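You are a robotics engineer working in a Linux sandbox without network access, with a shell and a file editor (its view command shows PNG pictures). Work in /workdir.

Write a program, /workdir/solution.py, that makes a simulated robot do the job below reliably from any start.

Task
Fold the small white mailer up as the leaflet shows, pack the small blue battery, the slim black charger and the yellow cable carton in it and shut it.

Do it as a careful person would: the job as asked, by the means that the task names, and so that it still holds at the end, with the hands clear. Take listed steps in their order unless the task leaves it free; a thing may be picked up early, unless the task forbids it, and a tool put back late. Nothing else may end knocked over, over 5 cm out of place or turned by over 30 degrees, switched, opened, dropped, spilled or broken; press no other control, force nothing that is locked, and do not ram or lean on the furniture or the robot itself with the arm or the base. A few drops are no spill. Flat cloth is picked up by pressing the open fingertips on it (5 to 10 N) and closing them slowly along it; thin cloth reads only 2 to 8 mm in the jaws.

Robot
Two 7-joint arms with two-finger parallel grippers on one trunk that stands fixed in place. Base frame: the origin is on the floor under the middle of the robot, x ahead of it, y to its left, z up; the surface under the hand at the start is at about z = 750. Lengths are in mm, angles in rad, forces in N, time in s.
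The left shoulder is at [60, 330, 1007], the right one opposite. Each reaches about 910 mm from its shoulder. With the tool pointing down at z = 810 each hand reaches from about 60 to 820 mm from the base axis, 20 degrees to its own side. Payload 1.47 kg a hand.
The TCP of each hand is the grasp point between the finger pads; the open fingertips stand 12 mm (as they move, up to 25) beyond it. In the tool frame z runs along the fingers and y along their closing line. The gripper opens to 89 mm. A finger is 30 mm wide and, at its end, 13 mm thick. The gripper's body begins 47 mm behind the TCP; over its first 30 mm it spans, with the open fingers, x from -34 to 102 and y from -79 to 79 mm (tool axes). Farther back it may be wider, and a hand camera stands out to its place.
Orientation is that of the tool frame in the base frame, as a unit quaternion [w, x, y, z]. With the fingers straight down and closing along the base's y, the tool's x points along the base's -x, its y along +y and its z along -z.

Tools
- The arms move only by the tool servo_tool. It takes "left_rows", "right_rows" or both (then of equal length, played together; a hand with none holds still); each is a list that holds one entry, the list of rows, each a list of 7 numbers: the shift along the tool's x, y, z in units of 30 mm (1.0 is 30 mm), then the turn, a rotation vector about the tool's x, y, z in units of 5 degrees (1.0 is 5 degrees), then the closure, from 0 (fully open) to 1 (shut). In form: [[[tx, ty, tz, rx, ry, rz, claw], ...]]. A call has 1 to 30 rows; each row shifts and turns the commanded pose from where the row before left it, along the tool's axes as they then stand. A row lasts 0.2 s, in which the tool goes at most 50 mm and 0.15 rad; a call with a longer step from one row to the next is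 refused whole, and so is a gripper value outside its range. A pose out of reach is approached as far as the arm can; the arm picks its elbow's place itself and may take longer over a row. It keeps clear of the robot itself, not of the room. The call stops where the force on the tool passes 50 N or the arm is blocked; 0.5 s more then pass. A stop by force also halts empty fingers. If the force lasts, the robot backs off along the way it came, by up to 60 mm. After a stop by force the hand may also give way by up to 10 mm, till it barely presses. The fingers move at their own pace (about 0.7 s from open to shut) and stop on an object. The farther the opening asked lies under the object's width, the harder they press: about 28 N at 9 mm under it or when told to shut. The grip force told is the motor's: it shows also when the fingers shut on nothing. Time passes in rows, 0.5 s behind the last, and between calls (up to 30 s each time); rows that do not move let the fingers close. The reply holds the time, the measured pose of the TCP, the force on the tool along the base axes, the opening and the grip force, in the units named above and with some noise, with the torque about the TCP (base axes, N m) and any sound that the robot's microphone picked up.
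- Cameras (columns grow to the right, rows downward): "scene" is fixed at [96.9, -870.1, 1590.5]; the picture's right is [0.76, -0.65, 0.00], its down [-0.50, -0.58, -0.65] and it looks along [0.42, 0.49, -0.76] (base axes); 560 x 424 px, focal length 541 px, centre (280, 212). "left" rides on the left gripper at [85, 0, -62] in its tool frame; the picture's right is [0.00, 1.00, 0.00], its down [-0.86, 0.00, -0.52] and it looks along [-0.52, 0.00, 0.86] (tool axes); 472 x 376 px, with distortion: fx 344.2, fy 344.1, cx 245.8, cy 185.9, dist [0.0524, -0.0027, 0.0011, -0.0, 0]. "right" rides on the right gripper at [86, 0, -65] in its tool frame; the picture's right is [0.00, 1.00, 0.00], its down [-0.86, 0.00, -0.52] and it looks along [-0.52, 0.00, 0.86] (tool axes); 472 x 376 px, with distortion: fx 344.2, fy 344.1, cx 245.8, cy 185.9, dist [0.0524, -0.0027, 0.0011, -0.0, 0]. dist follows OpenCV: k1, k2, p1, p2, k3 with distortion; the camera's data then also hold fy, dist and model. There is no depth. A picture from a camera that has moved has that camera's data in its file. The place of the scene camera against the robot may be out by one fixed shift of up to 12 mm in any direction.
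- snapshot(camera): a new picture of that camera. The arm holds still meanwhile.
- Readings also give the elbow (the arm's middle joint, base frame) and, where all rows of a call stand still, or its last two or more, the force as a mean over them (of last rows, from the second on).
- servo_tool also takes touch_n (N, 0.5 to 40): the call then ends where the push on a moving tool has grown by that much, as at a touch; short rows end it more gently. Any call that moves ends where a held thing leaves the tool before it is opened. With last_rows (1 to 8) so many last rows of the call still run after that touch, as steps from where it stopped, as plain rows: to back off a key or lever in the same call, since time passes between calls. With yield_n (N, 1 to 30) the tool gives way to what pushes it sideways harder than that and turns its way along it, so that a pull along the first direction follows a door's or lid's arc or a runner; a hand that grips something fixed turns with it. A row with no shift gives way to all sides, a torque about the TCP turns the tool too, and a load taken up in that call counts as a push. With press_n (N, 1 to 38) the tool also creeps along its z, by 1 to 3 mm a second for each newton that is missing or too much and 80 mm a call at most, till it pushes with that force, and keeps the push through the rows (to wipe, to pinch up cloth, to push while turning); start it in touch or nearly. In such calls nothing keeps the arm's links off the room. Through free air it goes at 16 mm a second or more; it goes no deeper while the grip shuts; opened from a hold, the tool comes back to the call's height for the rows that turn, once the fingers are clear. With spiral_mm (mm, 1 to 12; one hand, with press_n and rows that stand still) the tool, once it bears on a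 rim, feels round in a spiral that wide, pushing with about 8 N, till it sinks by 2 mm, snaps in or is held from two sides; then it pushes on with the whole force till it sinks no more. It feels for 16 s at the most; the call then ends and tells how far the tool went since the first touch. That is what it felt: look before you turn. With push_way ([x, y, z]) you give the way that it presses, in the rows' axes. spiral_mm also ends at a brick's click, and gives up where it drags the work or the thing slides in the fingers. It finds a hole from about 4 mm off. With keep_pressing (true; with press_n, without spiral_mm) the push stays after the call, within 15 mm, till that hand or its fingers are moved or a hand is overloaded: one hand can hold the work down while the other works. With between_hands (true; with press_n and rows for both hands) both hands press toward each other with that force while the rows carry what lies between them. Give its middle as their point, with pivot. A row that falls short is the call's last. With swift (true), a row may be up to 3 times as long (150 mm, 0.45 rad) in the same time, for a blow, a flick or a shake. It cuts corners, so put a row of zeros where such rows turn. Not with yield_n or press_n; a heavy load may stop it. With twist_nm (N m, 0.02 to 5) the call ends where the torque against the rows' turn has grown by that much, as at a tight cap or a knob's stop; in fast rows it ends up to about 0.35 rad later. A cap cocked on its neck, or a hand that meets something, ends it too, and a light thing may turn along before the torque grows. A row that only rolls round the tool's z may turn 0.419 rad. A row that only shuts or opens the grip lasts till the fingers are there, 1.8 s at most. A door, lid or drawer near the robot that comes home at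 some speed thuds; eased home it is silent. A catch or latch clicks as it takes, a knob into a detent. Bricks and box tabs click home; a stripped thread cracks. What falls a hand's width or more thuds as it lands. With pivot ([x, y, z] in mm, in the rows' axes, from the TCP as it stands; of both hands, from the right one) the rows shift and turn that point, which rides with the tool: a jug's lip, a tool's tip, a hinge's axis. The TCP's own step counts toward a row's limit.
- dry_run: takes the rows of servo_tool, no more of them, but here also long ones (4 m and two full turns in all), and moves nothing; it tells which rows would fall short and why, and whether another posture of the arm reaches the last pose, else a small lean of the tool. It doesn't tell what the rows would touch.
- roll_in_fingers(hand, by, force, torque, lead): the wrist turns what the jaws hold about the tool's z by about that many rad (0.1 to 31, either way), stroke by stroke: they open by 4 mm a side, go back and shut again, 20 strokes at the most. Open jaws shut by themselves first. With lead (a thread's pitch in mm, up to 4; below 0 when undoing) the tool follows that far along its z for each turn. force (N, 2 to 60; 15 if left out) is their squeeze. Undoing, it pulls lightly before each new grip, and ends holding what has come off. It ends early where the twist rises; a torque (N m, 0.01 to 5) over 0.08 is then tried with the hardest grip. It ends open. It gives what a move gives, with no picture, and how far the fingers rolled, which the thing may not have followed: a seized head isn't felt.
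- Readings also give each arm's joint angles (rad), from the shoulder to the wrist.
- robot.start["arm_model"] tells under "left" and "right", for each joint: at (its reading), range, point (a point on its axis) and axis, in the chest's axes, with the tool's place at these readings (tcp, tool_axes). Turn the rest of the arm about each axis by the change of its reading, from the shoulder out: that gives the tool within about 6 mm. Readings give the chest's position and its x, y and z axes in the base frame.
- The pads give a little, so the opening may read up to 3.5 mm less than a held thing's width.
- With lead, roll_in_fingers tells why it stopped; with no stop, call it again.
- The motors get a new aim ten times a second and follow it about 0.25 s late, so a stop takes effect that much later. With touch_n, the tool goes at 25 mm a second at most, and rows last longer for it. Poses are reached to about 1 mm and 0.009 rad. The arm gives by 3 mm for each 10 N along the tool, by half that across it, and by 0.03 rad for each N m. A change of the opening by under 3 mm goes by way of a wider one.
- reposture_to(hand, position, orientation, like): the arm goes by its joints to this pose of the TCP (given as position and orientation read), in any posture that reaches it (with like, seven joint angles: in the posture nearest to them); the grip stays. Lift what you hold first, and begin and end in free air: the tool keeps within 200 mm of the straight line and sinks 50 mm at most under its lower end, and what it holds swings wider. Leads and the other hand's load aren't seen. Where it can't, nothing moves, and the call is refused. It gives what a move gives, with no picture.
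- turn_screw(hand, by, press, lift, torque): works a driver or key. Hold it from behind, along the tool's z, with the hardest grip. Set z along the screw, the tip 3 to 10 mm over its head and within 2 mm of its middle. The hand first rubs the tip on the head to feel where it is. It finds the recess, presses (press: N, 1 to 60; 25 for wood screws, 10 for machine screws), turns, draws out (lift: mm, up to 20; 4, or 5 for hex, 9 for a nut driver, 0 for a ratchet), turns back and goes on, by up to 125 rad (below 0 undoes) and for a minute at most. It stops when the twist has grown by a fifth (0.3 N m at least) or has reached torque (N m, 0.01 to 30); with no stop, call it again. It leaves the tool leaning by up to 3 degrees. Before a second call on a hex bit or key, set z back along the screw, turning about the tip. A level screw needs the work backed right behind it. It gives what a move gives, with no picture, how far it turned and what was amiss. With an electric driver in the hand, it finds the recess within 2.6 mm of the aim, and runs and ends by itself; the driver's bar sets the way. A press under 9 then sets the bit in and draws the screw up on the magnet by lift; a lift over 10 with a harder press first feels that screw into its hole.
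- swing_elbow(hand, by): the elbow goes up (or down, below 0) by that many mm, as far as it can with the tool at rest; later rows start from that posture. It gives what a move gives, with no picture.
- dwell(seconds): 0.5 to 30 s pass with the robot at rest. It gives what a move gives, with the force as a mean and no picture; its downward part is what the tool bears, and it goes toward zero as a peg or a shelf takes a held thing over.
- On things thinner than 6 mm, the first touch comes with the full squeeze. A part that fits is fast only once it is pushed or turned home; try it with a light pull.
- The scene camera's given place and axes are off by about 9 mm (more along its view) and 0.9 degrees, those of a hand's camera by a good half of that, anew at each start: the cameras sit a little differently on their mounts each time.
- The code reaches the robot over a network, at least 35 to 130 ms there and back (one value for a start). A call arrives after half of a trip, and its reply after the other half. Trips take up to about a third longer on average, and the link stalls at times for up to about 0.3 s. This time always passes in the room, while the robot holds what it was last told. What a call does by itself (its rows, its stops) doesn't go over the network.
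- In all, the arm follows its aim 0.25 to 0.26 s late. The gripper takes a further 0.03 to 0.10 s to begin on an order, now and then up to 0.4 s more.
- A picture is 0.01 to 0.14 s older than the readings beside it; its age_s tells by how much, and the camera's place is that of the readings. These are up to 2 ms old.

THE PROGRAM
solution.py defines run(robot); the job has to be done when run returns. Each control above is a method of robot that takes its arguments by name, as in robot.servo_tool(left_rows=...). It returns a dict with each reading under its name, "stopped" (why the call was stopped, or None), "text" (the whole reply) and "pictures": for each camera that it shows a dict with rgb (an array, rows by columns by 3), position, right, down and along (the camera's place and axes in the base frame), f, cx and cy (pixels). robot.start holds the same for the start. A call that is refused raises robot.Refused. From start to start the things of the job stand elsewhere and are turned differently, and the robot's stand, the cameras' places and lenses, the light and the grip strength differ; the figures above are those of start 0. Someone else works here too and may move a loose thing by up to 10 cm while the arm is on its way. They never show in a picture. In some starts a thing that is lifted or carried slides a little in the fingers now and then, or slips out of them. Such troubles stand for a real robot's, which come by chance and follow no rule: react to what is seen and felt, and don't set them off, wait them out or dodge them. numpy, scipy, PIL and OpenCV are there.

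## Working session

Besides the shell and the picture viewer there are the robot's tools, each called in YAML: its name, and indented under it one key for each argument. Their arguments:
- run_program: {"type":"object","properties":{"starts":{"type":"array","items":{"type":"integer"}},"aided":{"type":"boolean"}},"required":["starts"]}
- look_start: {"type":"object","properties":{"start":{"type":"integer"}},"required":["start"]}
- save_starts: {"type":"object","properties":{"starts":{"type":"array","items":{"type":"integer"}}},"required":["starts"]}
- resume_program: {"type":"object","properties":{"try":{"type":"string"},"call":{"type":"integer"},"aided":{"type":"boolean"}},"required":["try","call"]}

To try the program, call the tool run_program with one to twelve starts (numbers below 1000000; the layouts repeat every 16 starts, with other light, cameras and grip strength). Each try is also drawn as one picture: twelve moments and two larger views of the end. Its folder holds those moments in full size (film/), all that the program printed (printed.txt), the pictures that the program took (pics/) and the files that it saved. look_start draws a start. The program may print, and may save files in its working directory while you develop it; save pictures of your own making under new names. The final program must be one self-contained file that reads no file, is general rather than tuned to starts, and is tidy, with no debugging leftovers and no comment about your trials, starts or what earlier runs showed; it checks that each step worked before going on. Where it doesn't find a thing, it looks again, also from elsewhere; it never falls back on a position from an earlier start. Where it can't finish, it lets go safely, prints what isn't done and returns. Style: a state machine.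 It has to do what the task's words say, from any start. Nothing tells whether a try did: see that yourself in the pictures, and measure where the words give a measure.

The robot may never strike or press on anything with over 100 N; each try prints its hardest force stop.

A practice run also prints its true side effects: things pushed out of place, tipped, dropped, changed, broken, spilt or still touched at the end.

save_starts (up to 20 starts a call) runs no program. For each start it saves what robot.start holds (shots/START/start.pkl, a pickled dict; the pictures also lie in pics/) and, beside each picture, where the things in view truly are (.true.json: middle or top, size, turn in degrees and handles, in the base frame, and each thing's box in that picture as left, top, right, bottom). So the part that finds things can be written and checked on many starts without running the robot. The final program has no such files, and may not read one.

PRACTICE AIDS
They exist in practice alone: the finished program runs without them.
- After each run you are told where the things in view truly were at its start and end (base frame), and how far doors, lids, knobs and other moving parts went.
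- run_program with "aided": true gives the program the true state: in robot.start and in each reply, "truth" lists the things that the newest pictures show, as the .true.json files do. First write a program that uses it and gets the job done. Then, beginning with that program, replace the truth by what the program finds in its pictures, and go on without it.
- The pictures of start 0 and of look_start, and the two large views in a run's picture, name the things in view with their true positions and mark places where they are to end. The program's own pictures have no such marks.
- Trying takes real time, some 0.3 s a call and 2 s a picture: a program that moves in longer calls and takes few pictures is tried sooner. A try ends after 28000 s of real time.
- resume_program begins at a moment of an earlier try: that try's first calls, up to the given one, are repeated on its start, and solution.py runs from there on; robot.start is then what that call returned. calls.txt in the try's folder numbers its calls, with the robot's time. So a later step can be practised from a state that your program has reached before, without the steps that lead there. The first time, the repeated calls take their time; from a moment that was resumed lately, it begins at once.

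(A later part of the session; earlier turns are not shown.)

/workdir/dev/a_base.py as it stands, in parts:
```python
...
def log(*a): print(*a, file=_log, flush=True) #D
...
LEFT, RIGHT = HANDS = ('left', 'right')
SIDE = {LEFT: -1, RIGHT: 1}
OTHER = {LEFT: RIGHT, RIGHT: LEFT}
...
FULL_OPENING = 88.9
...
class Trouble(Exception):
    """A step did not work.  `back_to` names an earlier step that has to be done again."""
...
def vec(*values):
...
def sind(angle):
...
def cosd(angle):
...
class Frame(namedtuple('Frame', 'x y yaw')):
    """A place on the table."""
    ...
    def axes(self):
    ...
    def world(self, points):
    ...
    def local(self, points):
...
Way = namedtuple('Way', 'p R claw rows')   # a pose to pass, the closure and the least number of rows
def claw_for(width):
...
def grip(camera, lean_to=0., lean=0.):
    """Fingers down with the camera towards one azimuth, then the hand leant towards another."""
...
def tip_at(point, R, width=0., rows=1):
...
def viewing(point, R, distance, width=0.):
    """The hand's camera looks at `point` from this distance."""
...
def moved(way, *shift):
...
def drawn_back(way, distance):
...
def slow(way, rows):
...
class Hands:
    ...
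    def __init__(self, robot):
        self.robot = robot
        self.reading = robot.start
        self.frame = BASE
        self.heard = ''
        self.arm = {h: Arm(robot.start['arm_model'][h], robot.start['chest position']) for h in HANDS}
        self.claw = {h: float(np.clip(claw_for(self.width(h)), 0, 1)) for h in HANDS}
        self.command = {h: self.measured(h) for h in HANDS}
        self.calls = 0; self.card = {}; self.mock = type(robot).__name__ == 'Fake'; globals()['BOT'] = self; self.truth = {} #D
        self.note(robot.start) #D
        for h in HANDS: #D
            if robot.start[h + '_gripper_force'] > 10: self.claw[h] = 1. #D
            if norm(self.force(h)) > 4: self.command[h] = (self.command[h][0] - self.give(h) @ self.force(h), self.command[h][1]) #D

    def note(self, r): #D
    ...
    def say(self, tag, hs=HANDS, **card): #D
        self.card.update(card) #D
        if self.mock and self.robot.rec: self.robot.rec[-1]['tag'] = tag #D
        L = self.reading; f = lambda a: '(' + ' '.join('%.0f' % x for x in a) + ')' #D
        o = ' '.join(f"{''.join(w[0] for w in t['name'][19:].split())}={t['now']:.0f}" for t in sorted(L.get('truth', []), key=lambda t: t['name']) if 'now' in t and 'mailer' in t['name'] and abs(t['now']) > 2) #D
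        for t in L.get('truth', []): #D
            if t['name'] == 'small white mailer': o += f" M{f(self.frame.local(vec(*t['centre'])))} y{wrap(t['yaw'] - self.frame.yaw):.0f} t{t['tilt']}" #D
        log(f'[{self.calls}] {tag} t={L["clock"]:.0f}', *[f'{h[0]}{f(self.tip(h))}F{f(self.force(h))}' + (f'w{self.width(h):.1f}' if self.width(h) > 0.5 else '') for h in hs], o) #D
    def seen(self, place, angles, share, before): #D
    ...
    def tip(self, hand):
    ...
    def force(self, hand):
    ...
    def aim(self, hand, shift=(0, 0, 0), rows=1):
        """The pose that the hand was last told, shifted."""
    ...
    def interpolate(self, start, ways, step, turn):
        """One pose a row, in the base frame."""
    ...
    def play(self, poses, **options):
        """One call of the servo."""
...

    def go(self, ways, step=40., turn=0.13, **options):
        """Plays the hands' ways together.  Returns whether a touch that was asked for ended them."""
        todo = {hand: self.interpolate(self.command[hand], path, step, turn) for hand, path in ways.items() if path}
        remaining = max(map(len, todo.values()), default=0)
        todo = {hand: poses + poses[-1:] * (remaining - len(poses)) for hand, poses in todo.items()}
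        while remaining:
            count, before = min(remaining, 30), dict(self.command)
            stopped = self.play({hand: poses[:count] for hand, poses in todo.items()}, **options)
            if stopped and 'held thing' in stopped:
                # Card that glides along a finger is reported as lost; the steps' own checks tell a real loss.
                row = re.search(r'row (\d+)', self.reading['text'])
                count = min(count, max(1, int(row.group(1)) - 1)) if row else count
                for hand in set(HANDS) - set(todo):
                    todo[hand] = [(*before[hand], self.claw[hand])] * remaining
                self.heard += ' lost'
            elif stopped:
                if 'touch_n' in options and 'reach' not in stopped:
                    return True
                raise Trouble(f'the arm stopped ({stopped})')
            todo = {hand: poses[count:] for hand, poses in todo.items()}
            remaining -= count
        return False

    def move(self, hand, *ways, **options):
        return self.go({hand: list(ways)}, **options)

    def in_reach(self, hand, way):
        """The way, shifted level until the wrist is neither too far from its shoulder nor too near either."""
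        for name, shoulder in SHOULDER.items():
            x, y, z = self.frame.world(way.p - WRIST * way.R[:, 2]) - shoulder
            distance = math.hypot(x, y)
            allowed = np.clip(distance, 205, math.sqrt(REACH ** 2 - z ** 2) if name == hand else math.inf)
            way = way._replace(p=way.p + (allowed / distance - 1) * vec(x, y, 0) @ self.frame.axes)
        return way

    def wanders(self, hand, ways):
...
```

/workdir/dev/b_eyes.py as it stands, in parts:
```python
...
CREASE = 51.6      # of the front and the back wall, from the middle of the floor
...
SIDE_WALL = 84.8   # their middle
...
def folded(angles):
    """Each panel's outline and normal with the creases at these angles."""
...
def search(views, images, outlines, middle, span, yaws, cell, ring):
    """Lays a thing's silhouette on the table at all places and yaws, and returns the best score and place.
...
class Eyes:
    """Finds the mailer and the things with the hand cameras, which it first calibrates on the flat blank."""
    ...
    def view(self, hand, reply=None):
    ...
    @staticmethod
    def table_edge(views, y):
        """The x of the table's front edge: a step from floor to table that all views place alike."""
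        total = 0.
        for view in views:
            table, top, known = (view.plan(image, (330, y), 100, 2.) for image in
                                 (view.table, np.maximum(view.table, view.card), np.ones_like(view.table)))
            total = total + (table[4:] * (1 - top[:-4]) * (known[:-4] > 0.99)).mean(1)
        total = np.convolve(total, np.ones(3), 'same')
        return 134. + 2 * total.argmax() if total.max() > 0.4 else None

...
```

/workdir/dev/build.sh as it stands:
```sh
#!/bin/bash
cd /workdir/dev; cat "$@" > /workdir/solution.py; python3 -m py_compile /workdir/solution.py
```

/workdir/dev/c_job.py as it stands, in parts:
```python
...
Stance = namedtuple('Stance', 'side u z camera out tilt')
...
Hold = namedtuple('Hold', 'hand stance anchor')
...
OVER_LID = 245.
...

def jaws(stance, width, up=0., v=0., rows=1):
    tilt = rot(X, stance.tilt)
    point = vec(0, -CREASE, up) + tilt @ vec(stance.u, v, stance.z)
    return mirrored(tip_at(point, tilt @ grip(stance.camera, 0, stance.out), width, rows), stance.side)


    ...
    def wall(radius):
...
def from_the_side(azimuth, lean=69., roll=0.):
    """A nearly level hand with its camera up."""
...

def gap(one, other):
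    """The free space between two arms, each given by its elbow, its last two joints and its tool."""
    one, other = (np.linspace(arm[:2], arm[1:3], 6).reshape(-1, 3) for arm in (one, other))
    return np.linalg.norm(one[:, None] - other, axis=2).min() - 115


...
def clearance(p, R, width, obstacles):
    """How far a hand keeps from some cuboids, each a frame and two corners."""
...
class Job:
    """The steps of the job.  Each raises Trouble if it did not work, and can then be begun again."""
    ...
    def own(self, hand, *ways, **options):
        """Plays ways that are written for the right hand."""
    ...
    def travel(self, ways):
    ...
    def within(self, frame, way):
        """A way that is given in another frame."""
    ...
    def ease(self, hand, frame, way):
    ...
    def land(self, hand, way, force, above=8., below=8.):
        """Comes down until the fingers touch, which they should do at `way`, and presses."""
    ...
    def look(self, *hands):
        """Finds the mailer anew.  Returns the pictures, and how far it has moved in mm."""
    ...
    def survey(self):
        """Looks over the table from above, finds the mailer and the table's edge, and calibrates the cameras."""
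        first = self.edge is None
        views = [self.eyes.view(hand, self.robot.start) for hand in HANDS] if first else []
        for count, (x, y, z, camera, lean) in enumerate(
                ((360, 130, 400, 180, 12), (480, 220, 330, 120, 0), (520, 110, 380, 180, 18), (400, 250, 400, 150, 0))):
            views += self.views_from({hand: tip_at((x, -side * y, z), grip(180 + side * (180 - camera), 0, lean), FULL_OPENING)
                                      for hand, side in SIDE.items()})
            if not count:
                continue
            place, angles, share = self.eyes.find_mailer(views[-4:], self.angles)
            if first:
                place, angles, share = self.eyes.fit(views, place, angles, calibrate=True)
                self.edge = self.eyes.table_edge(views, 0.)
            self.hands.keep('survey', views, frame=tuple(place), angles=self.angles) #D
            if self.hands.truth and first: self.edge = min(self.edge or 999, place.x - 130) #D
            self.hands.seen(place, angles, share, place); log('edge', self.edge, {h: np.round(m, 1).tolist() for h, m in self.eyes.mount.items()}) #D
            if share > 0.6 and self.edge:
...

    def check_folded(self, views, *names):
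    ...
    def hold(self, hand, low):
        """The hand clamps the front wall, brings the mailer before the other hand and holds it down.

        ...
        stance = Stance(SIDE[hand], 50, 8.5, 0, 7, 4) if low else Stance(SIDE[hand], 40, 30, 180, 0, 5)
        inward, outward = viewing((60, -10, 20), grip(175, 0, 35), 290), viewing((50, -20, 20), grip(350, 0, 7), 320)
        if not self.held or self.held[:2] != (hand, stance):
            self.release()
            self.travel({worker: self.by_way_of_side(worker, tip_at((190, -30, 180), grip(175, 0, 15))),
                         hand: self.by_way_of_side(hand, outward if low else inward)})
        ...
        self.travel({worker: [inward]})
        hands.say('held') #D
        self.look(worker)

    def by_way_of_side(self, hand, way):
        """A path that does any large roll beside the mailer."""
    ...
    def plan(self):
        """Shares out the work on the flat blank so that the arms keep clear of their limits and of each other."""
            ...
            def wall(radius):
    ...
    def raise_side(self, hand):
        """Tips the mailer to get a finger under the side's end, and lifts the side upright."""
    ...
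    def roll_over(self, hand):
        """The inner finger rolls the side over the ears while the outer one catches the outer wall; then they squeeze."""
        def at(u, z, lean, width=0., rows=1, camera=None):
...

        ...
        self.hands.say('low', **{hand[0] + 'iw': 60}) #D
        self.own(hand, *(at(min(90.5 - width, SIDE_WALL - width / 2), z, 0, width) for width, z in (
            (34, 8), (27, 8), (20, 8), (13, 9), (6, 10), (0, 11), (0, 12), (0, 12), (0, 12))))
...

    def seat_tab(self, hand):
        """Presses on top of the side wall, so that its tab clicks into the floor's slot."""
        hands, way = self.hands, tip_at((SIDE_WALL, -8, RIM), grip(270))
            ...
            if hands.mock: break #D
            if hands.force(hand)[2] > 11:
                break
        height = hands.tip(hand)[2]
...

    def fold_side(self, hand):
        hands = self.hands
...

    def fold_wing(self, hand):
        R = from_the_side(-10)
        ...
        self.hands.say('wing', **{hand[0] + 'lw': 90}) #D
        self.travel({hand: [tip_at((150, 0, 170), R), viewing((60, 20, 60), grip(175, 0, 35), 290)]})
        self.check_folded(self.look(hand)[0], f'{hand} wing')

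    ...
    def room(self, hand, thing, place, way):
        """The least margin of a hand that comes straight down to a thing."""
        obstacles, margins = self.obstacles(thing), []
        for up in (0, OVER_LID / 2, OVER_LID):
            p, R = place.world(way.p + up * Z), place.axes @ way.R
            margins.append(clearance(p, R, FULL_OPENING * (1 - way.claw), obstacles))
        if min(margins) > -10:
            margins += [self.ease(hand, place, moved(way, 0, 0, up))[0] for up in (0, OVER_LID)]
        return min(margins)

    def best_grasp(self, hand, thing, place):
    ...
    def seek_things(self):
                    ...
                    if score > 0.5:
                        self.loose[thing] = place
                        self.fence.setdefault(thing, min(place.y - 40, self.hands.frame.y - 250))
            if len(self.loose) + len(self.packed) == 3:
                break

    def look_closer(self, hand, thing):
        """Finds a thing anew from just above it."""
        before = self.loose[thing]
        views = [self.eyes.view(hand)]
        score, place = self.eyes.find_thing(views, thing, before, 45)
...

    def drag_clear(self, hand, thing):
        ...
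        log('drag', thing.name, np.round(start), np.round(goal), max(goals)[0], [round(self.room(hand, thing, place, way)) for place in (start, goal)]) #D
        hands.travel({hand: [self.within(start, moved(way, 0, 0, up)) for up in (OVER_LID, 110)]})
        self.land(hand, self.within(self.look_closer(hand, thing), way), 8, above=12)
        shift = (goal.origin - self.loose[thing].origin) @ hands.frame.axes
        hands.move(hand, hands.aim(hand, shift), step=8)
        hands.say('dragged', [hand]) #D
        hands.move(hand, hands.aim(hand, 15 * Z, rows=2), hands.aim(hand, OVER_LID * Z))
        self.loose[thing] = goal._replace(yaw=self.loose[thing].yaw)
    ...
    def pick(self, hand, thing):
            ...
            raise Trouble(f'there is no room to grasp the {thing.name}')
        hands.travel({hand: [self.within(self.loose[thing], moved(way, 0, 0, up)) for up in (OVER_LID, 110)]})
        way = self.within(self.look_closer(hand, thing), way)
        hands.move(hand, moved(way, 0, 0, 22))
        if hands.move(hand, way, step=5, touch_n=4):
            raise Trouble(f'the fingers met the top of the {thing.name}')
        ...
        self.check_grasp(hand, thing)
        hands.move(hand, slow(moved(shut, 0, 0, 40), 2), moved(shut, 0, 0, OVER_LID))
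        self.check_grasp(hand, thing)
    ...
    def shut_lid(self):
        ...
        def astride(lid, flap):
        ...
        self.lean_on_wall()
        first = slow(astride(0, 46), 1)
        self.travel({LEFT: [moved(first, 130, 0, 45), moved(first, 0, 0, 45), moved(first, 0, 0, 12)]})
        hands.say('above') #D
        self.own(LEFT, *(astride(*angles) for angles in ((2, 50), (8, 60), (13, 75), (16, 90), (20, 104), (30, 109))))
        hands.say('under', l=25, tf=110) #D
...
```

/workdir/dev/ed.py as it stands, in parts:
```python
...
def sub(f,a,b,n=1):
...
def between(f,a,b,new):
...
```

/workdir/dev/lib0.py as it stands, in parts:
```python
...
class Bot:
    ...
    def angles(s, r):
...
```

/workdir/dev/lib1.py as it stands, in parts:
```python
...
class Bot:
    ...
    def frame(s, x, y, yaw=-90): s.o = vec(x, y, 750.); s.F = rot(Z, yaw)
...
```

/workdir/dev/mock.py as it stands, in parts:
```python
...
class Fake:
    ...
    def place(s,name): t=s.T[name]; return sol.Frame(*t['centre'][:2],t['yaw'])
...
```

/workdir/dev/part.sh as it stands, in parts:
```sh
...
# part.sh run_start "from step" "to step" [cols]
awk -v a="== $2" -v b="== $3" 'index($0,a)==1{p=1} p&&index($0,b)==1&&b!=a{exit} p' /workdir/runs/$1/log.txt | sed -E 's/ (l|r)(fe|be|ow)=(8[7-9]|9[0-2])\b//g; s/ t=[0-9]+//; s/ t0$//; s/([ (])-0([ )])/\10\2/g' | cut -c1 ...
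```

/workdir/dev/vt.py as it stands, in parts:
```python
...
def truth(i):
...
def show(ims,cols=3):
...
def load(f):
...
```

```bash
cd /workdir && sed -n 170,184p runs/065_start14/calls.txt | cut -c1-150; cat dev/ed.py; PYTHONPATH=dev python3 - <<'E'
from ed import *
sub(A,"""        log(f'[{self.calls}] {tag} t=""","""        for h in HANDS: #D
            a = [self.truth.get(f'small white mailer {h} {n}', {}).get('now', 0) for n in ('outer wall', 'wall top', 'inner wall')] #D
            if a[2] > 40 and a[1] < 80 or tag.startswith(('press', 'sq')) and a[2] > 40: a = np.cumsum(a); o += ' tab%s(%.1f %.1f)' % (h[0], 88.2 + sum(l * cosd(x) for l, x in zip((63.1, 6.8, 64), a)), 1.4 + sum(l * sind(x) for l, x in zip((63.1, 6.8, 64), a))) #D
        log(f'[{self.calls}] {tag} t=""")
between(A,"    def go(self, ways,","    def move(self, hand,",'''    def go(self, ways, step=40., turn=0.13, **options):
        """Plays the hands' ways together.  Returns whether a touch that was asked for ended them."""
        todo = {hand: self.interpolate(self.command[hand], path, step, turn) for hand, path in ways.items() if path}
        remaining = max(map(len, todo.values()), default=0)
        todo = {hand: poses + poses[-1:] * (remaining - len(poses)) for hand, poses in todo.items()}
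        while remaining:
            count, before = min(remaining, 30), {hand: (*self.command[hand], self.claw[hand]) for hand in HANDS}
            stopped = self.play({hand: poses[:count] for hand, poses in todo.items()}, **options)
            if stopped and 'held thing' in stopped:
                # Card that glides along a finger is reported as lost; the steps' own checks tell a real loss.
                row = re.search(r'row (\\d+)', self.reading['text'])
                count = min(count, max(1, int(row.group(1)) - 1)) if row else count
                self.take_up({hand: todo[hand][count - 1] if hand in todo else before[hand] for hand in HANDS})
                self.heard += ' lost'
            elif stopped:
                if 'touch_n' in options and 'reach' not in stopped:
                    return True
                raise Trouble(f'the arm stopped ({stopped})')
            todo = {hand: poses[count:] for hand, poses in todo.items()}
            remaining -= count
        return False

    def take_up(self, poses):
        """A stop relaxes both hands; this brings them back to their aims."""
        for _ in range(3):
            stopped = self.play({
                hand: self.interpolate(self.command[hand], [Way(self.frame.local(p), self.frame.axes.T @ R, claw, 4)], math.inf, math.inf)
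                for hand, (p, R, claw) in poses.items()})
            if not stopped:
                return
            if 'held thing' not in stopped:
                break
        raise Trouble(f'the arm stopped ({stopped})')

''')
E
cat > dev/x2.py <<'E'

def begin(robot, held=None, **angles):
    job = Job(robot); hands = job.hands
    for h in HANDS: job.eyes.view(h)
    t = hands.truth['small white mailer']; hands.frame = Frame(*t['centre'][:2], t['yaw']); job.home = hands.frame; job.edge = t['centre'][0] - 70
    job.angles = angles
    if held: job.held = Hold(held, Stance(SIDE[held], 50, 8.5, 0, 7, 4), vec(hands.tip(held)[0], -CREASE - .6, 0))
    hands.say('begin')
    return job

def run(robot):
    job = begin(robot, LEFT); hands = job.hands; hand = RIGHT
    hands.claw[hand] = claw_for(41)
    at = lambda width, z: tip_at((min(90.5 - width / 2, SIDE_WALL), -12, z), grip(270), width)
    for width, z in ((34, 10), (27, 10), (20, 10), (16, 9.5), (12.5, 9), (9.4, 8.3), (6.3, 7.6), (3.2, 7), (0, 6.5), (0, 6.5)):
        job.own(hand, at(width, z)); hands.say(f'sq {width}')
    for width in (3.2, 6.4, 9.6, 12.8, 16, 26):
        job.own(hand, at(width, 6.5)); hands.say(f'sq {width}')
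    job.own(hand, *(tip_at((SIDE_WALL - 2, -12, z), grip(270), 30) for z in (8, 8, 37, 80)))
    job.seat_tab(hand)
E
dev/build.sh a_base.py b_eyes.py c_job.py x2.py
```

```text
170 318.9 s servo_tool
171 320.5 s servo_tool
172 321.6 s servo_tool
173 323.8 s servo_tool
174 327.8 s servo_tool
175 330.3 s servo_tool
176 332.5 s servo_tool
177 334.2 s servo_tool
178 341.8 s servo_tool
179 344.6 s servo_tool
180 346.0 s servo_tool
181 346.9 s servo_tool
182 347.9 s servo_tool
183 349.0 s servo_tool
184 351.6 s servo_tool
A,B,C='/workdir/dev/a_base.py','/workdir/dev/b_eyes.py','/workdir/dev/c_job.py'
def sub(f,a,b,n=1):
    s=open(f).read(); assert a in s,(f,a); assert n==0 or s.count(a)==1,('not unique',s.count(a),a); open(f,'w').write(s.replace(a,b))
def between(f,a,b,new):
    s=open(f).read(); assert s.count(a)==1,(s.count(a),a); i=s.index(a); j=s.index(b,i+1); open(f,'w').write(s[:i]+new+s[j:])
```

```bash
cd /workdir && grep -E "\] (over|low|squeezed)" runs/065_start14/log.txt | cut -c1-50
```

```text
[31] over t=59 l(-51 -34 40)F(-2 -6 2) r(-2 15 8)F
[145] over t=269 l(-65 -12 42)F(0 0 2)w47.4 r(49 -
[146] low t=271 l(-70 -11 10)F(-0 -1 4)w40.7 r(49 
[147] squeezed t=279 l(-85 -12 10)F(2 0 -2)w9.3 r(
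[176] over t=332 l(-51 -53 7)F(-2 -0 14)w3.0 r(67 
[177] low t=334 l(-51 -53 7)F(-2 0 14)w3.0 r(71 -1
[178] squeezed t=342 l(-49 -53 7)F(2 0 10)w3.2 r(8
[207] over t=392 l(-52 -53 8)F(2 1 8)w2.9 r(66 -12
[208] low t=394 l(-53 -53 8)F(2 2 9)w2.9 r(69 -11 
[209] squeezed t=401 l(-51 -53 8)F(0 -1 12)w3.1 r(
[237] over t=450 l(-51 -52 7)F(-1 -2 11)w2.7 r(67 
[238] low t=452 l(-52 -52 6)F(1 1 11)w2.7 r(70 -12
[239] squeezed t=459 l(-50 -51 7)F(-1 -2 13)w2.7 r
```

resume_program:
  try: "065_start14"
  call: 177
  aided: true

```text
start 14: the program ran to its end; ended at 360 s after 24 calls; force stops 0; side effects: spares mailer front is still touched; picture: runs/066_start14/film.png
truly, at the start (base frame, mm): small white mailer middle [480.0, -29.0, 751.0], turned -63.0 degrees; small blue battery middle [563.0, 220.0, 759.0], turned 41.0 degrees; small white mailer inside top [484.0, -27.0, 753.0], turned -63.0 degrees; slim black charger middle [561.0, -391.0, 758.0], turned 63.0 degrees; yellow cable carton middle [655.0, -299.0, 758.0], turned 7.0 degrees; small white mailer left outer wall middle [426.0, 78.0, 751.0], turned to -0.0 degrees (shut 90.0, open 0.0); small white mailer left front ear middle [359.0, 30.0, 751.0], turned to -0.0 degrees (shut 90.0, open 0.0); small white mailer left wall top middle [411.0, 109.0, 751.0], turned to -0.0 degrees (shut 90.0, open 0.0); small white mailer left inner wall middle [396.0, 140.0, 751.0], turned to -0.0 degrees (shut 90.0, open 0.0); small white mailer left back ear middle [505.0, 104.0, 751.0], turned to 0.0 degrees (shut 90.0, open 0.0); small white mailer front wall middle [406.0, -66.0, 751.0], turned to 0.0 degrees (shut 90.0, open 0.0); small white mailer back wall middle [555.0, 8.0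, 751.0], turned to -0.0 degrees (shut 90.0, open 0.0); small white mailer right front ear middle [456.0, -162.0, 751.0], turned to -0.0 degrees (shut 90.0, open 0.0); small white mailer left lid wing middle [582.0, 134.0, 751.0], turned to 0.0 degrees (shut 90.0, open 0.0); small white mailer right wall top middle [550.0, -168.0, 751.0], turned to -0.0 degrees (shut 90.0, open 0.0); small white mailer right inner wall middle [565.0, -198.0, 751.0], turned to -0.0 degrees (shut 90.0, open 0.0)
truly, at the end (base frame, mm): small white mailer middle [346.0, -42.0, 752.0], turned -88.0 degrees; small blue battery middle [563.0, 220.0, 759.0], turned 41.0 degrees; small white mailer inside top [350.0, -42.0, 753.0], turned -88.0 degrees; slim black charger middle [561.0, -391.0, 758.0], turned 63.0 degrees; yellow cable carton middle [655.0, -299.0, 758.0], turned 7.0 degrees; small white mailer left front ear middle [312.0, 42.0, 783.0], turned to 89.4 degrees (shut 90.0, open 0.0); small white mailer front wall middle [292.0, -44.0, 783.0], turned to 85.4 degrees (shut 90.0, open 0.0); small white mailer left inner wall middle [343.0, 39.0, 785.0], turned to 97.4 degrees (shut 90.0, open 0.0); small white mailer left outer wall middle [343.0, 46.0, 783.0], turned to 89.6 degrees (shut 90.0, open 0.0); small white mailer left wall top middle [343.0, 43.0, 815.0], turned to 81.9 degrees (shut 90.0, open 0.0); small white mailer right lid wing middle [411.0, -140.0, 864.0], turned to 0.2 degrees (shut 90.0, open 0.0); small white mailer right wall top middle [349.0, -127.0, 814.0], turned to 92.4 degrees (shut 90.0, open 0.0); small white mailer left back ear middle [375.0, 44.0, 784.0], turned to 89.4 degrees (shut 90.0, open 0.0); small white mailer lid middle [407.0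, -40.0, 864.0], turned to 0.9 degrees (shut 90.0, open 0.0); small white mailer right inner wall middle [349.0, -124.0, 784.0], turned to 86.9 degrees (shut 90.0, open 0.0); small white mailer tuck flap middle [413.0, -40.0, 942.0], turned to 1.1 degrees (shut 90.0, open 0.0)
truly, parts that move: small white mailer left outer wall turns from 90 (shut) to 0 (open) degrees: -0 at the start, -0 to 90.4 on the way, 89.6 at the end; small white mailer left front ear turns from 90 (shut) to 0 (open) degrees: -0 at the start, -0 to 166.6 on the way, 89.4 at the end; small white mailer left wall top turns from 90 (shut) to 0 (open) degrees: -0 at the start, -0 to 93.3 on the way, 81.9 at the end; small white mailer left inner wall turns from 90 (shut) to 0 (open) degrees: -0 at the start, -0 to 109.1 on the way, 97.4 at the end; small white mailer left back ear turns from 90 (shut) to 0 (open) degrees: 0 at the start, -38 to 172 on the way, 89.4 at the end; small white mailer front wall turns from 90 (shut) to 0 (open) degrees: 0 at the start, 0 to 128.1 on the way, 85.4 at the end; small white mailer back wall turns from 90 (shut) to 0 (open) degrees: -0 at the start, -0 to 152 on the way, 84.3 at the end; small white mailer right front ear turns from 90 (shut) to 0 (open) degrees: -0 at the start, -0.5 to 172 on the way, 90.1 at the end
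```

```bash
cd /workdir && sed -E 's/ (l|r)(fe|be)=[0-9]+//g; s/ l(iw|wt|ow)=[0-9]+//g; s/ tabl\([^)]*\)//; s/ t=[0-9]+//' runs/066_start14/log.txt | cut -c1-170
```

```text
[2] begin l(-49 -52 7)F(-0 1 14)w2.7 r(72 -12 9)F(1 -0 3)w41.5 fw=85 riw=58 row=90 rwt=95 M(0 0 1) y0 t0
[3] sq 34 l(-49 -52 7)F(1 -0 10)w2.7 r(73 -12 10)F(-1 -0 -0)w37.1 fw=85 riw=59 row=90 rwt=94 M(0 0 2) y0 t0 tabr(52.7 7.1)
[4] sq 27 l(-49 -52 7)F(-1 -0 14)w2.7 r(76 -12 10)F(0 0 0)w27.7 fw=85 riw=67 row=89 rwt=94 M(0 0 1) y0 t0 tabr(60.7 3.7)
[5] sq 20 l(-49 -52 7)F(-1 1 11)w2.7 r(79 -12 10)F(-2 1 2)w21.9 fw=85 riw=83 row=89 rwt=84 M(0 0 2) y0 t0 tabr(67.0 3.3)
[6] sq 16 l(-49 -52 7)F(1 1 9)w2.7 r(80 -12 10)F(-1 -1 6)w20.1 fw=85 riw=90 row=89 rwt=79 M(0 0 1) y0 t0 tabr(69.6 3.2)
[7] sq 12.5 l(-49 -52 7)F(2 1 10)w2.7 r(83 -12 11)F(-2 -2 8)w15.5 fw=85 riw=102 row=89 rwt=72 M(0 0 1) y0 t0 tabr(74.6 3.1)
[8] sq 9.4 l(-49 -52 7)F(0 -0 13)w2.7 r(85 -12 11)F(-0 -2 7)w11.5 fw=85 riw=108 row=90 rwt=70 M(0 0 1) y0 t0 tabr(79.5 2.9)
[9] sq 6.3 l(-49 -52 7)F(-2 -0 13)w2.7 r(85 -11 10)F(3 -3 9)w9.0 fw=85 riw=106 row=90 rwt=74 M(0 0 1) y0 t0 tabr(81.9 2.4)
[10] sq 3.2 l(-49 -52 7)F(-2 -1 15)w2.7 r(85 -11 10)F(3 -3 8)w9.0 fw=85 riw=106 row=90 rwt=75 M(0 0 1) y0 t0 tabr(81.9 2.3)
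[11] sq 0 l(-49 -52 7)F(2 2 9)w2.7 r(85 -11 10)F(5 -5 16)w9.0 fw=85 riw=105 row=90 rwt=75 M(0 0 1) y0 t0 tabr(82.0 2.2)
[12] sq 0 l(-49 -52 7)F(1 1 10)w2.7 r(85 -11 10)F(3 -3 12)w9.0 fw=85 riw=105 row=90 rwt=76 M(0 0 1) y0 t0 tabr(81.9 2.2)
[13] sq 3.2 l(-49 -52 7)F(1 0 10)w2.7 r(85 -12 10)F(3 -4 12)w9.0 fw=85 riw=104 row=90 rwt=76 M(-0 -1 1) y0 t0 tabr(81.9 2.2)
   ODD 14 ['heard: click'] 
[14] sq 6.4 l(-49 -52 7)F(0 1 10)w2.7 r(85 -12 9)F(3 -2 10)w9.0 fw=85 riw=100 row=90 rwt=80 M(-0 -1 1) y0 t0 tabr(81.9 1.7)
[15] sq 9.6 l(-49 -52 7)F(0 1 12)w2.7 r(85 -12 6)F(0 -0 1)w9.0 fw=85 riw=100 row=90 rwt=80 M(-0 -1 1) y0 t0 tabr(81.9 1.7)
[16] sq 12.8 l(-50 -53 7)F(1 1 9)w2.7 r(84 -12 6)F(-0 0 -1)w12.2 fw=85 riw=99 row=90 rwt=80 M(-0 -1 1) y0 t0 tabr(80.7 1.7)
[17] sq 16 l(-50 -53 7)F(-1 0 13)w2.7 r(83 -12 6)F(0 1 0)w16.2 fw=85 riw=99 row=90 rwt=80 M(-0 -1 2) y0 t0 tabr(80.7 1.7)
[18] sq 26 l(-50 -53 6)F(2 2 6)w2.7 r(77 -13 6)F(0 -1 -0)w26.5 fw=85 riw=99 row=90 rwt=80 M(-0 -1 1) y0 t0 tabr(80.7 1.7)
[21] press l(-50 -54 6)F(-2 -1 9)w2.7 r(84 -7 67)F(1 -1 3) fw=85 riw=99 row=90 rwt=80 M(-1 -2 1) y0 t0 tabr(80.7 1.7)
[22] press l(-50 -54 6)F(-0 0 10)w2.7 r(83 -7 66)F(1 -4 8) fw=85 riw=97 row=90 rwt=82 M(-1 -2 1) y0 t0 tabr(80.7 1.4)
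[23] press l(-50 -54 6)F(-0 -0 10)w2.7 r(83 -7 65)F(3 -8 18) fw=85 riw=87 row=90 rwt=92 M(-1 -2 1) y0 t0 tabr(80.7 0.2)
```

```bash
cd /workdir && PYTHONPATH=dev python3 - <<'E'
from ed import *
between(C,"        self.own(hand, *(at(min(90.5 - width, SIDE_WALL - width / 2), z, 0, width) for width, z in (","    def seat_tab(self, hand):",'''
    def squeeze_side(self, hand):
        """Fingers astride the side shut it and bear down on it, so that its tab enters the floor's slot."""
        def at(width, z, rows=2):
            return tip_at((min(90.5 - width / 2, SIDE_WALL), -12, z), grip(270), width, rows)

        hands = self.hands
        self.own(hand, at(34, 10, 1), at(27, 10, 1), at(20, 10), at(16, 9.5))
        for _ in range(3):
            self.own(hand, at(12.5, 9), at(9.4, 8.3), at(6.3, 7.6), at(3.2, 7), at(0, 6.3, 3))
            hands.say('squeezed', **{hand[0] + 'iw': 90}) #D
            squeezed = hands.width(hand)
            self.own(hand, at(3.2, 6), at(6.4, 5.5, 3), at(9.6, 5.3))
            hands.say('sq eased') #D
            if 'click' in hands.heard or hands.mock:
                break
            self.own(hand, at(12.8, 5.5), slow(at(12.8, 9), 3))
        u, v, z = hands.tip(hand)
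        self.own(hand, *(tip_at((abs(u) - max(0, width - 26) / 2, v, z + up), grip(270), width)
                         for width, up in ((14, 0.5), (26, 1), (30, 2), (30, 3), (30, 32), (30, 75))))
        if not 6.5 < squeezed < 13 and not hands.mock:
            raise Trouble('the side wall was not in the fingers')

''')
sub(C,'''while the outer one catches the outer wall; then they squeeze."""''','''while the outer one catches the outer wall."""''')
sub(C,'''"""Presses on top of the side wall, so that its tab clicks into the floor's slot."""''','''"""Presses on top of the side wall until its tab is right home."""''')
sub(C,"            if hands.force(hand)[2] > 11:\n","            if hands.force(hand)[2] > 13:\n")
between(C,"    def fold_side(self, hand):","    def fold_wing(self, hand):",'''    def stand_back_wall(self, hand):
        """The side only rolls over a back wall that stands upright; a push on the wing stands it up."""
        R = from_the_side(-22)
        self.travel({hand: [tip_at((165, 30, 115), R)]})
        self.own(hand, *(tip_at((u, v, 105), R, rows=rows) for u, v, rows in (
            (160, 125, 1), (112, 125, 1), (112, 95, 1), (112, 75, 1), (112, 55, 2), (112, 68, 2), (112, 90, 1), (170, 90, 1))))
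        self.hands.say('stood', bw=86) #D
        self.angles['back'] = 86.

    def fold_side(self, hand):
        hands = self.hands
        views = self.hold(OTHER[hand], low=True)
        hands.heard = ''
        if self.angles.get(f'{hand} outer'):
            self.travel({hand: self.by_way_of_side(hand, tip_at((SIDE_WALL - 6, -12, 100), grip(270), 36))})
            self.own(hand, tip_at((SIDE_WALL - 6, -12, 45), grip(270), 36, 3), tip_at((73.5, -12, 10), grip(270), 36, 3))
        else:
            self.check_folded(views, f'{hand} front ear', f'{hand} back ear')
            if self.angles['back'] < 83 or hand == LEFT:
                self.stand_back_wall(hand)
            self.raise_side(hand)
            self.roll_over(hand)
            self.angles.update({'front': 86., f'{hand} outer': 90., f'{hand} top': 90., f'{hand} inner': 90.})
        self.squeeze_side(hand)
        self.seat_tab(hand)
        if 'click' not in hands.heard and not hands.mock:
            raise Trouble('the tab did not click')

''')
sub(C,"inward, outward = viewing((60, -10, 20), grip(175, 0, 35), 290), viewing((50, -20, 20), grip(350, 0, 7), 320)","inward, outward = FROM_BESIDE, viewing((50, -20, 20), grip(350, 0, 7), 320)")
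sub(C,"        hands.say('held') #D\n        self.look(worker)\n","        hands.say('held') #D\n        return self.look(worker)[0]\n")
sub(C,"\n\ndef jaws(stance,","FROM_BESIDE = viewing((45, 0, 30), grip(175, 0, 62), 320)\n\n\ndef jaws(stance,")
sub(C,"viewing((60, 20, 60), grip(175, 0, 35), 290)]})","FROM_BESIDE]})")
sub(C,"{worker: self.by_way_of_side(worker, tip_at((190, -30, 180), grip(175, 0, 15))),","{worker: self.by_way_of_side(worker, FROM_BESIDE),")
# items
sub(C,'''        """The least margin of a hand that comes straight down to a thing."""
        obstacles, margins = self.obstacles(thing), []
        for up in (0, OVER_LID / 2, OVER_LID):
            p, R = place.world(way.p + up * Z), place.axes @ way.R
            margins.append(clearance(p, R, FULL_OPENING * (1 - way.claw), obstacles))
        if min(margins) > -10:
            margins += [self.ease(hand, place, moved(way, 0, 0, up))[0] for up in (0, OVER_LID)]
        return min(margins)
''','''        """The least margin of a hand that comes down to a thing."""
        obstacles, path = self.obstacles(thing), [*descent(way), way]
        margins = [clearance(place.world(way.p), place.axes @ way.R, FULL_OPENING * (1 - way.claw), obstacles) for way in path]
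        if min(margins) > -10:
            margins += [self.ease(hand, place, way)[0] for way in path[::2]]
        return min(margins)
''')
sub(C,"def gap(one, other):",'''def descent(way):
    """Two poses on the way down to a thing: one higher than the lid, and one from which the camera sees the thing well."""
    near = drawn_back(way, 130)._replace(claw=min(way.claw, claw_for(70)))
    return moved(near, 0, 0, OVER_LID + 15 - near.p[2]), near


def gap(one, other):''')
sub(C,'''        hands.travel({hand: [self.within(start, moved(way, 0, 0, up)) for up in (OVER_LID, 110)]})
        self.land(hand, self.within(self.look_closer(hand, thing), way), 8, above=12)
''','''        way = self.approach(hand, thing, way)
        hands.move(hand, slow(drawn_back(way, 40), 4))
        self.land(hand, way, 8, above=12)
''')
sub(C,"hands.move(hand, hands.aim(hand, 15 * Z, rows=2), hands.aim(hand, OVER_LID * Z))","hands.move(hand, hands.aim(hand, 15 * Z, rows=2), *(way._replace(claw=1.) for way in descent(hands.aim(hand))[::-1]))")
between(C,"    def look_closer(self, hand, thing):","        views = [self.eyes.view(hand)]",'''    def approach(self, hand, thing, way):
        """Goes near a way that is given in a thing's frame, and finds the thing anew.  Returns the way in the mailer's frame."""
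        before = self.loose[thing]
        self.hands.travel({hand: descent(self.within(before, way))})
''')
sub(C,"        self.loose[thing] = place\n        return place\n","        self.loose[thing] = place\n        return self.within(place, way)\n")
sub(C,'''        hands.travel({hand: [self.within(self.loose[thing], moved(way, 0, 0, up)) for up in (OVER_LID, 110)]})
        way = self.within(self.look_closer(hand, thing), way)
        hands.move(hand, moved(way, 0, 0, 22))
''','''        way = self.approach(hand, thing, way)
        hands.move(hand, drawn_back(way, 22))
''')
sub(C,"hands.move(hand, slow(moved(shut, 0, 0, 40), 2), moved(shut, 0, 0, OVER_LID))","hands.move(hand, slow(moved(shut, 0, 0, 30), 2), *(way._replace(claw=1.) for way in descent(shut)[::-1]))")
# lid
sub(C,"first = slow(astride(0, 46), 1)","first = slow(astride(-7, 46), 1)")
sub(C,"((2, 50), (8, 60), (13, 75), (16, 90), (20, 104), (30, 109))))","((0, 53), (7, 63), (12, 76), (16, 90), (20, 104), (30, 109))))")
sub(C,"self.edge = self.eyes.table_edge(views, 0.)","self.edge = self.eyes.table_edge(views, min(place.world(outline)[:, 0].min() for outline, _ in folded({}).values()) + 10)")
sub(C,"            if self.hands.truth and first: self.edge = min(self.edge or 999, place.x - 130) #D\n","            if self.hands.truth and first and not self.edge: self.edge = place.x - 130; log('CHEAT edge') #D\n")
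sub(B,"    def table_edge(views, y):","    def table_edge(views, before):")
sub(B,"view.plan(image, (330, y), 100, 2.)","view.plan(image, (330, 0), 100, 2.)")
sub(B,"        total = np.convolve(total, np.ones(3), 'same')\n        return 134. + 2 * total.argmax() if total.max() > 0.4 else None","        x = 134. + 2 * np.arange(len(total))\n        total = np.convolve(total, np.ones(3), 'same') * (x < before)\n        self_ = total.max() #D\n        return x[total.argmax()] if total.max() > 0.4 else None")
sub(B,"        self_ = total.max() #D\n","")
E
dev/build.sh a_base.py b_eyes.py c_job.py; cat > /tmp/e.py <<'E'
exec(open('/workdir/dev/vt.py').read())
ims=[]
for f in sorted(glob.glob('/workdir/runs/065*/survey_*.pkl')):
    d=load(f); pl=Frame(*d['frame']); b=min(pl.world(o)[:,0].min() for o,_ in folded({}).values())+10
    print(f[14:],round(b),Eyes.table_edge(d['views'],b))
    if 'start7' in f: ims=[v.picture['rgb'][:,:,::-1] for v in d['views']]
show(ims)
E
python3 /tmp/e.py; dev/mockall.sh 8 7
```

```text
065_start0/survey_008.pkl 289 280.0
065_start1/survey_008.pkl 383 380.0
065_start14/survey_008.pkl 344 280.0
065_start7/survey_008.pkl 204 None
065_start8/survey_008.pkl 377 332.0
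065_start9/survey_010.pkl 402 382.0
--- 8
calls 270 t 540 swings 24 max j1,j3 {'left': [50.0, 74.0, 158.0], 'right': [83.0, 69.0, 158.0]}
21 fold_front_wall  t44 hh5
--- 7
calls 280 t 548 swings 33 max j1,j3 {'left': [63.0, 75.0, 170.0], 'right': [87.0, 75.0, 167.0]}
14 lever  t33 AA114
120 roll_over opened t234 lj7=-175
121 roll_over over t237 lj7=-175
```

View /workdir/pics/a.png

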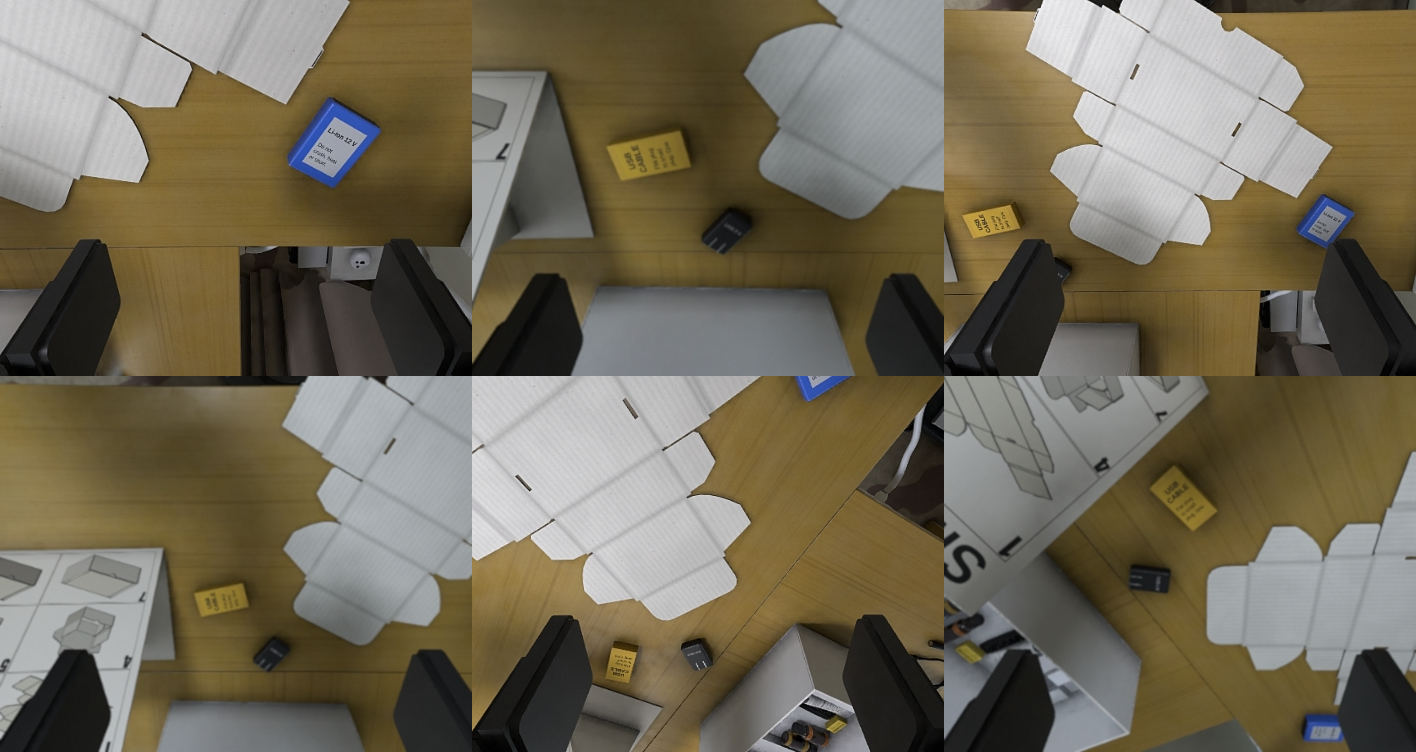

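```bash
cd /workdir && grep -n -iE "edge|EDGES" dev/mock.py | head -5 | cut -c1-250
```

```text
8:EDGE=[280,382,280,284,280,325,390,210,335,375,305,375,300,265,265,280]
72:    E.table_edge=lambda s,v,y:EDGE[f.n]; E.stands_out=lambda *a:0
```

```bash
cd /workdir && PYTHONPATH=dev python3 - <<'E'
from ed import *
sub(C,"min(place.world(outline)[:, 0].min() for outline, _ in folded({}).values()) + 10)","place.x - 80)")
sub(C,"((360, 130, 400, 180, 12),","((360, 130, 400, 180, 20),")
E
dev/build.sh a_base.py b_eyes.py c_job.py; cat > dev/ov.sh <<'E'
#!/bin/bash
# overview of a run
for d in /workdir/runs/$1_*; do echo "--- $(basename $d) $(tail -n 40 $d/log.txt | grep -E '^\[' | tail -1 | cut -c1-24) cheats $(grep -c CHEAT $d/log.txt)"; awk '/^==/{s=$0; sub(/ cpu.*/,"",s)} /TROUBLE|ODD|REFUSED|POSTURE|ELBOW/{ if ($0 !~ /heard: click.\] *$/ && $0 !~ /held thing/) print substr(s,4) ":" substr($0,1,150)}' $d/log.txt; grep -E "Not done|Error" $d/printed.txt | cut -c1-100; done
E
chmod +x dev/ov.sh
```

```text
(no output)
```

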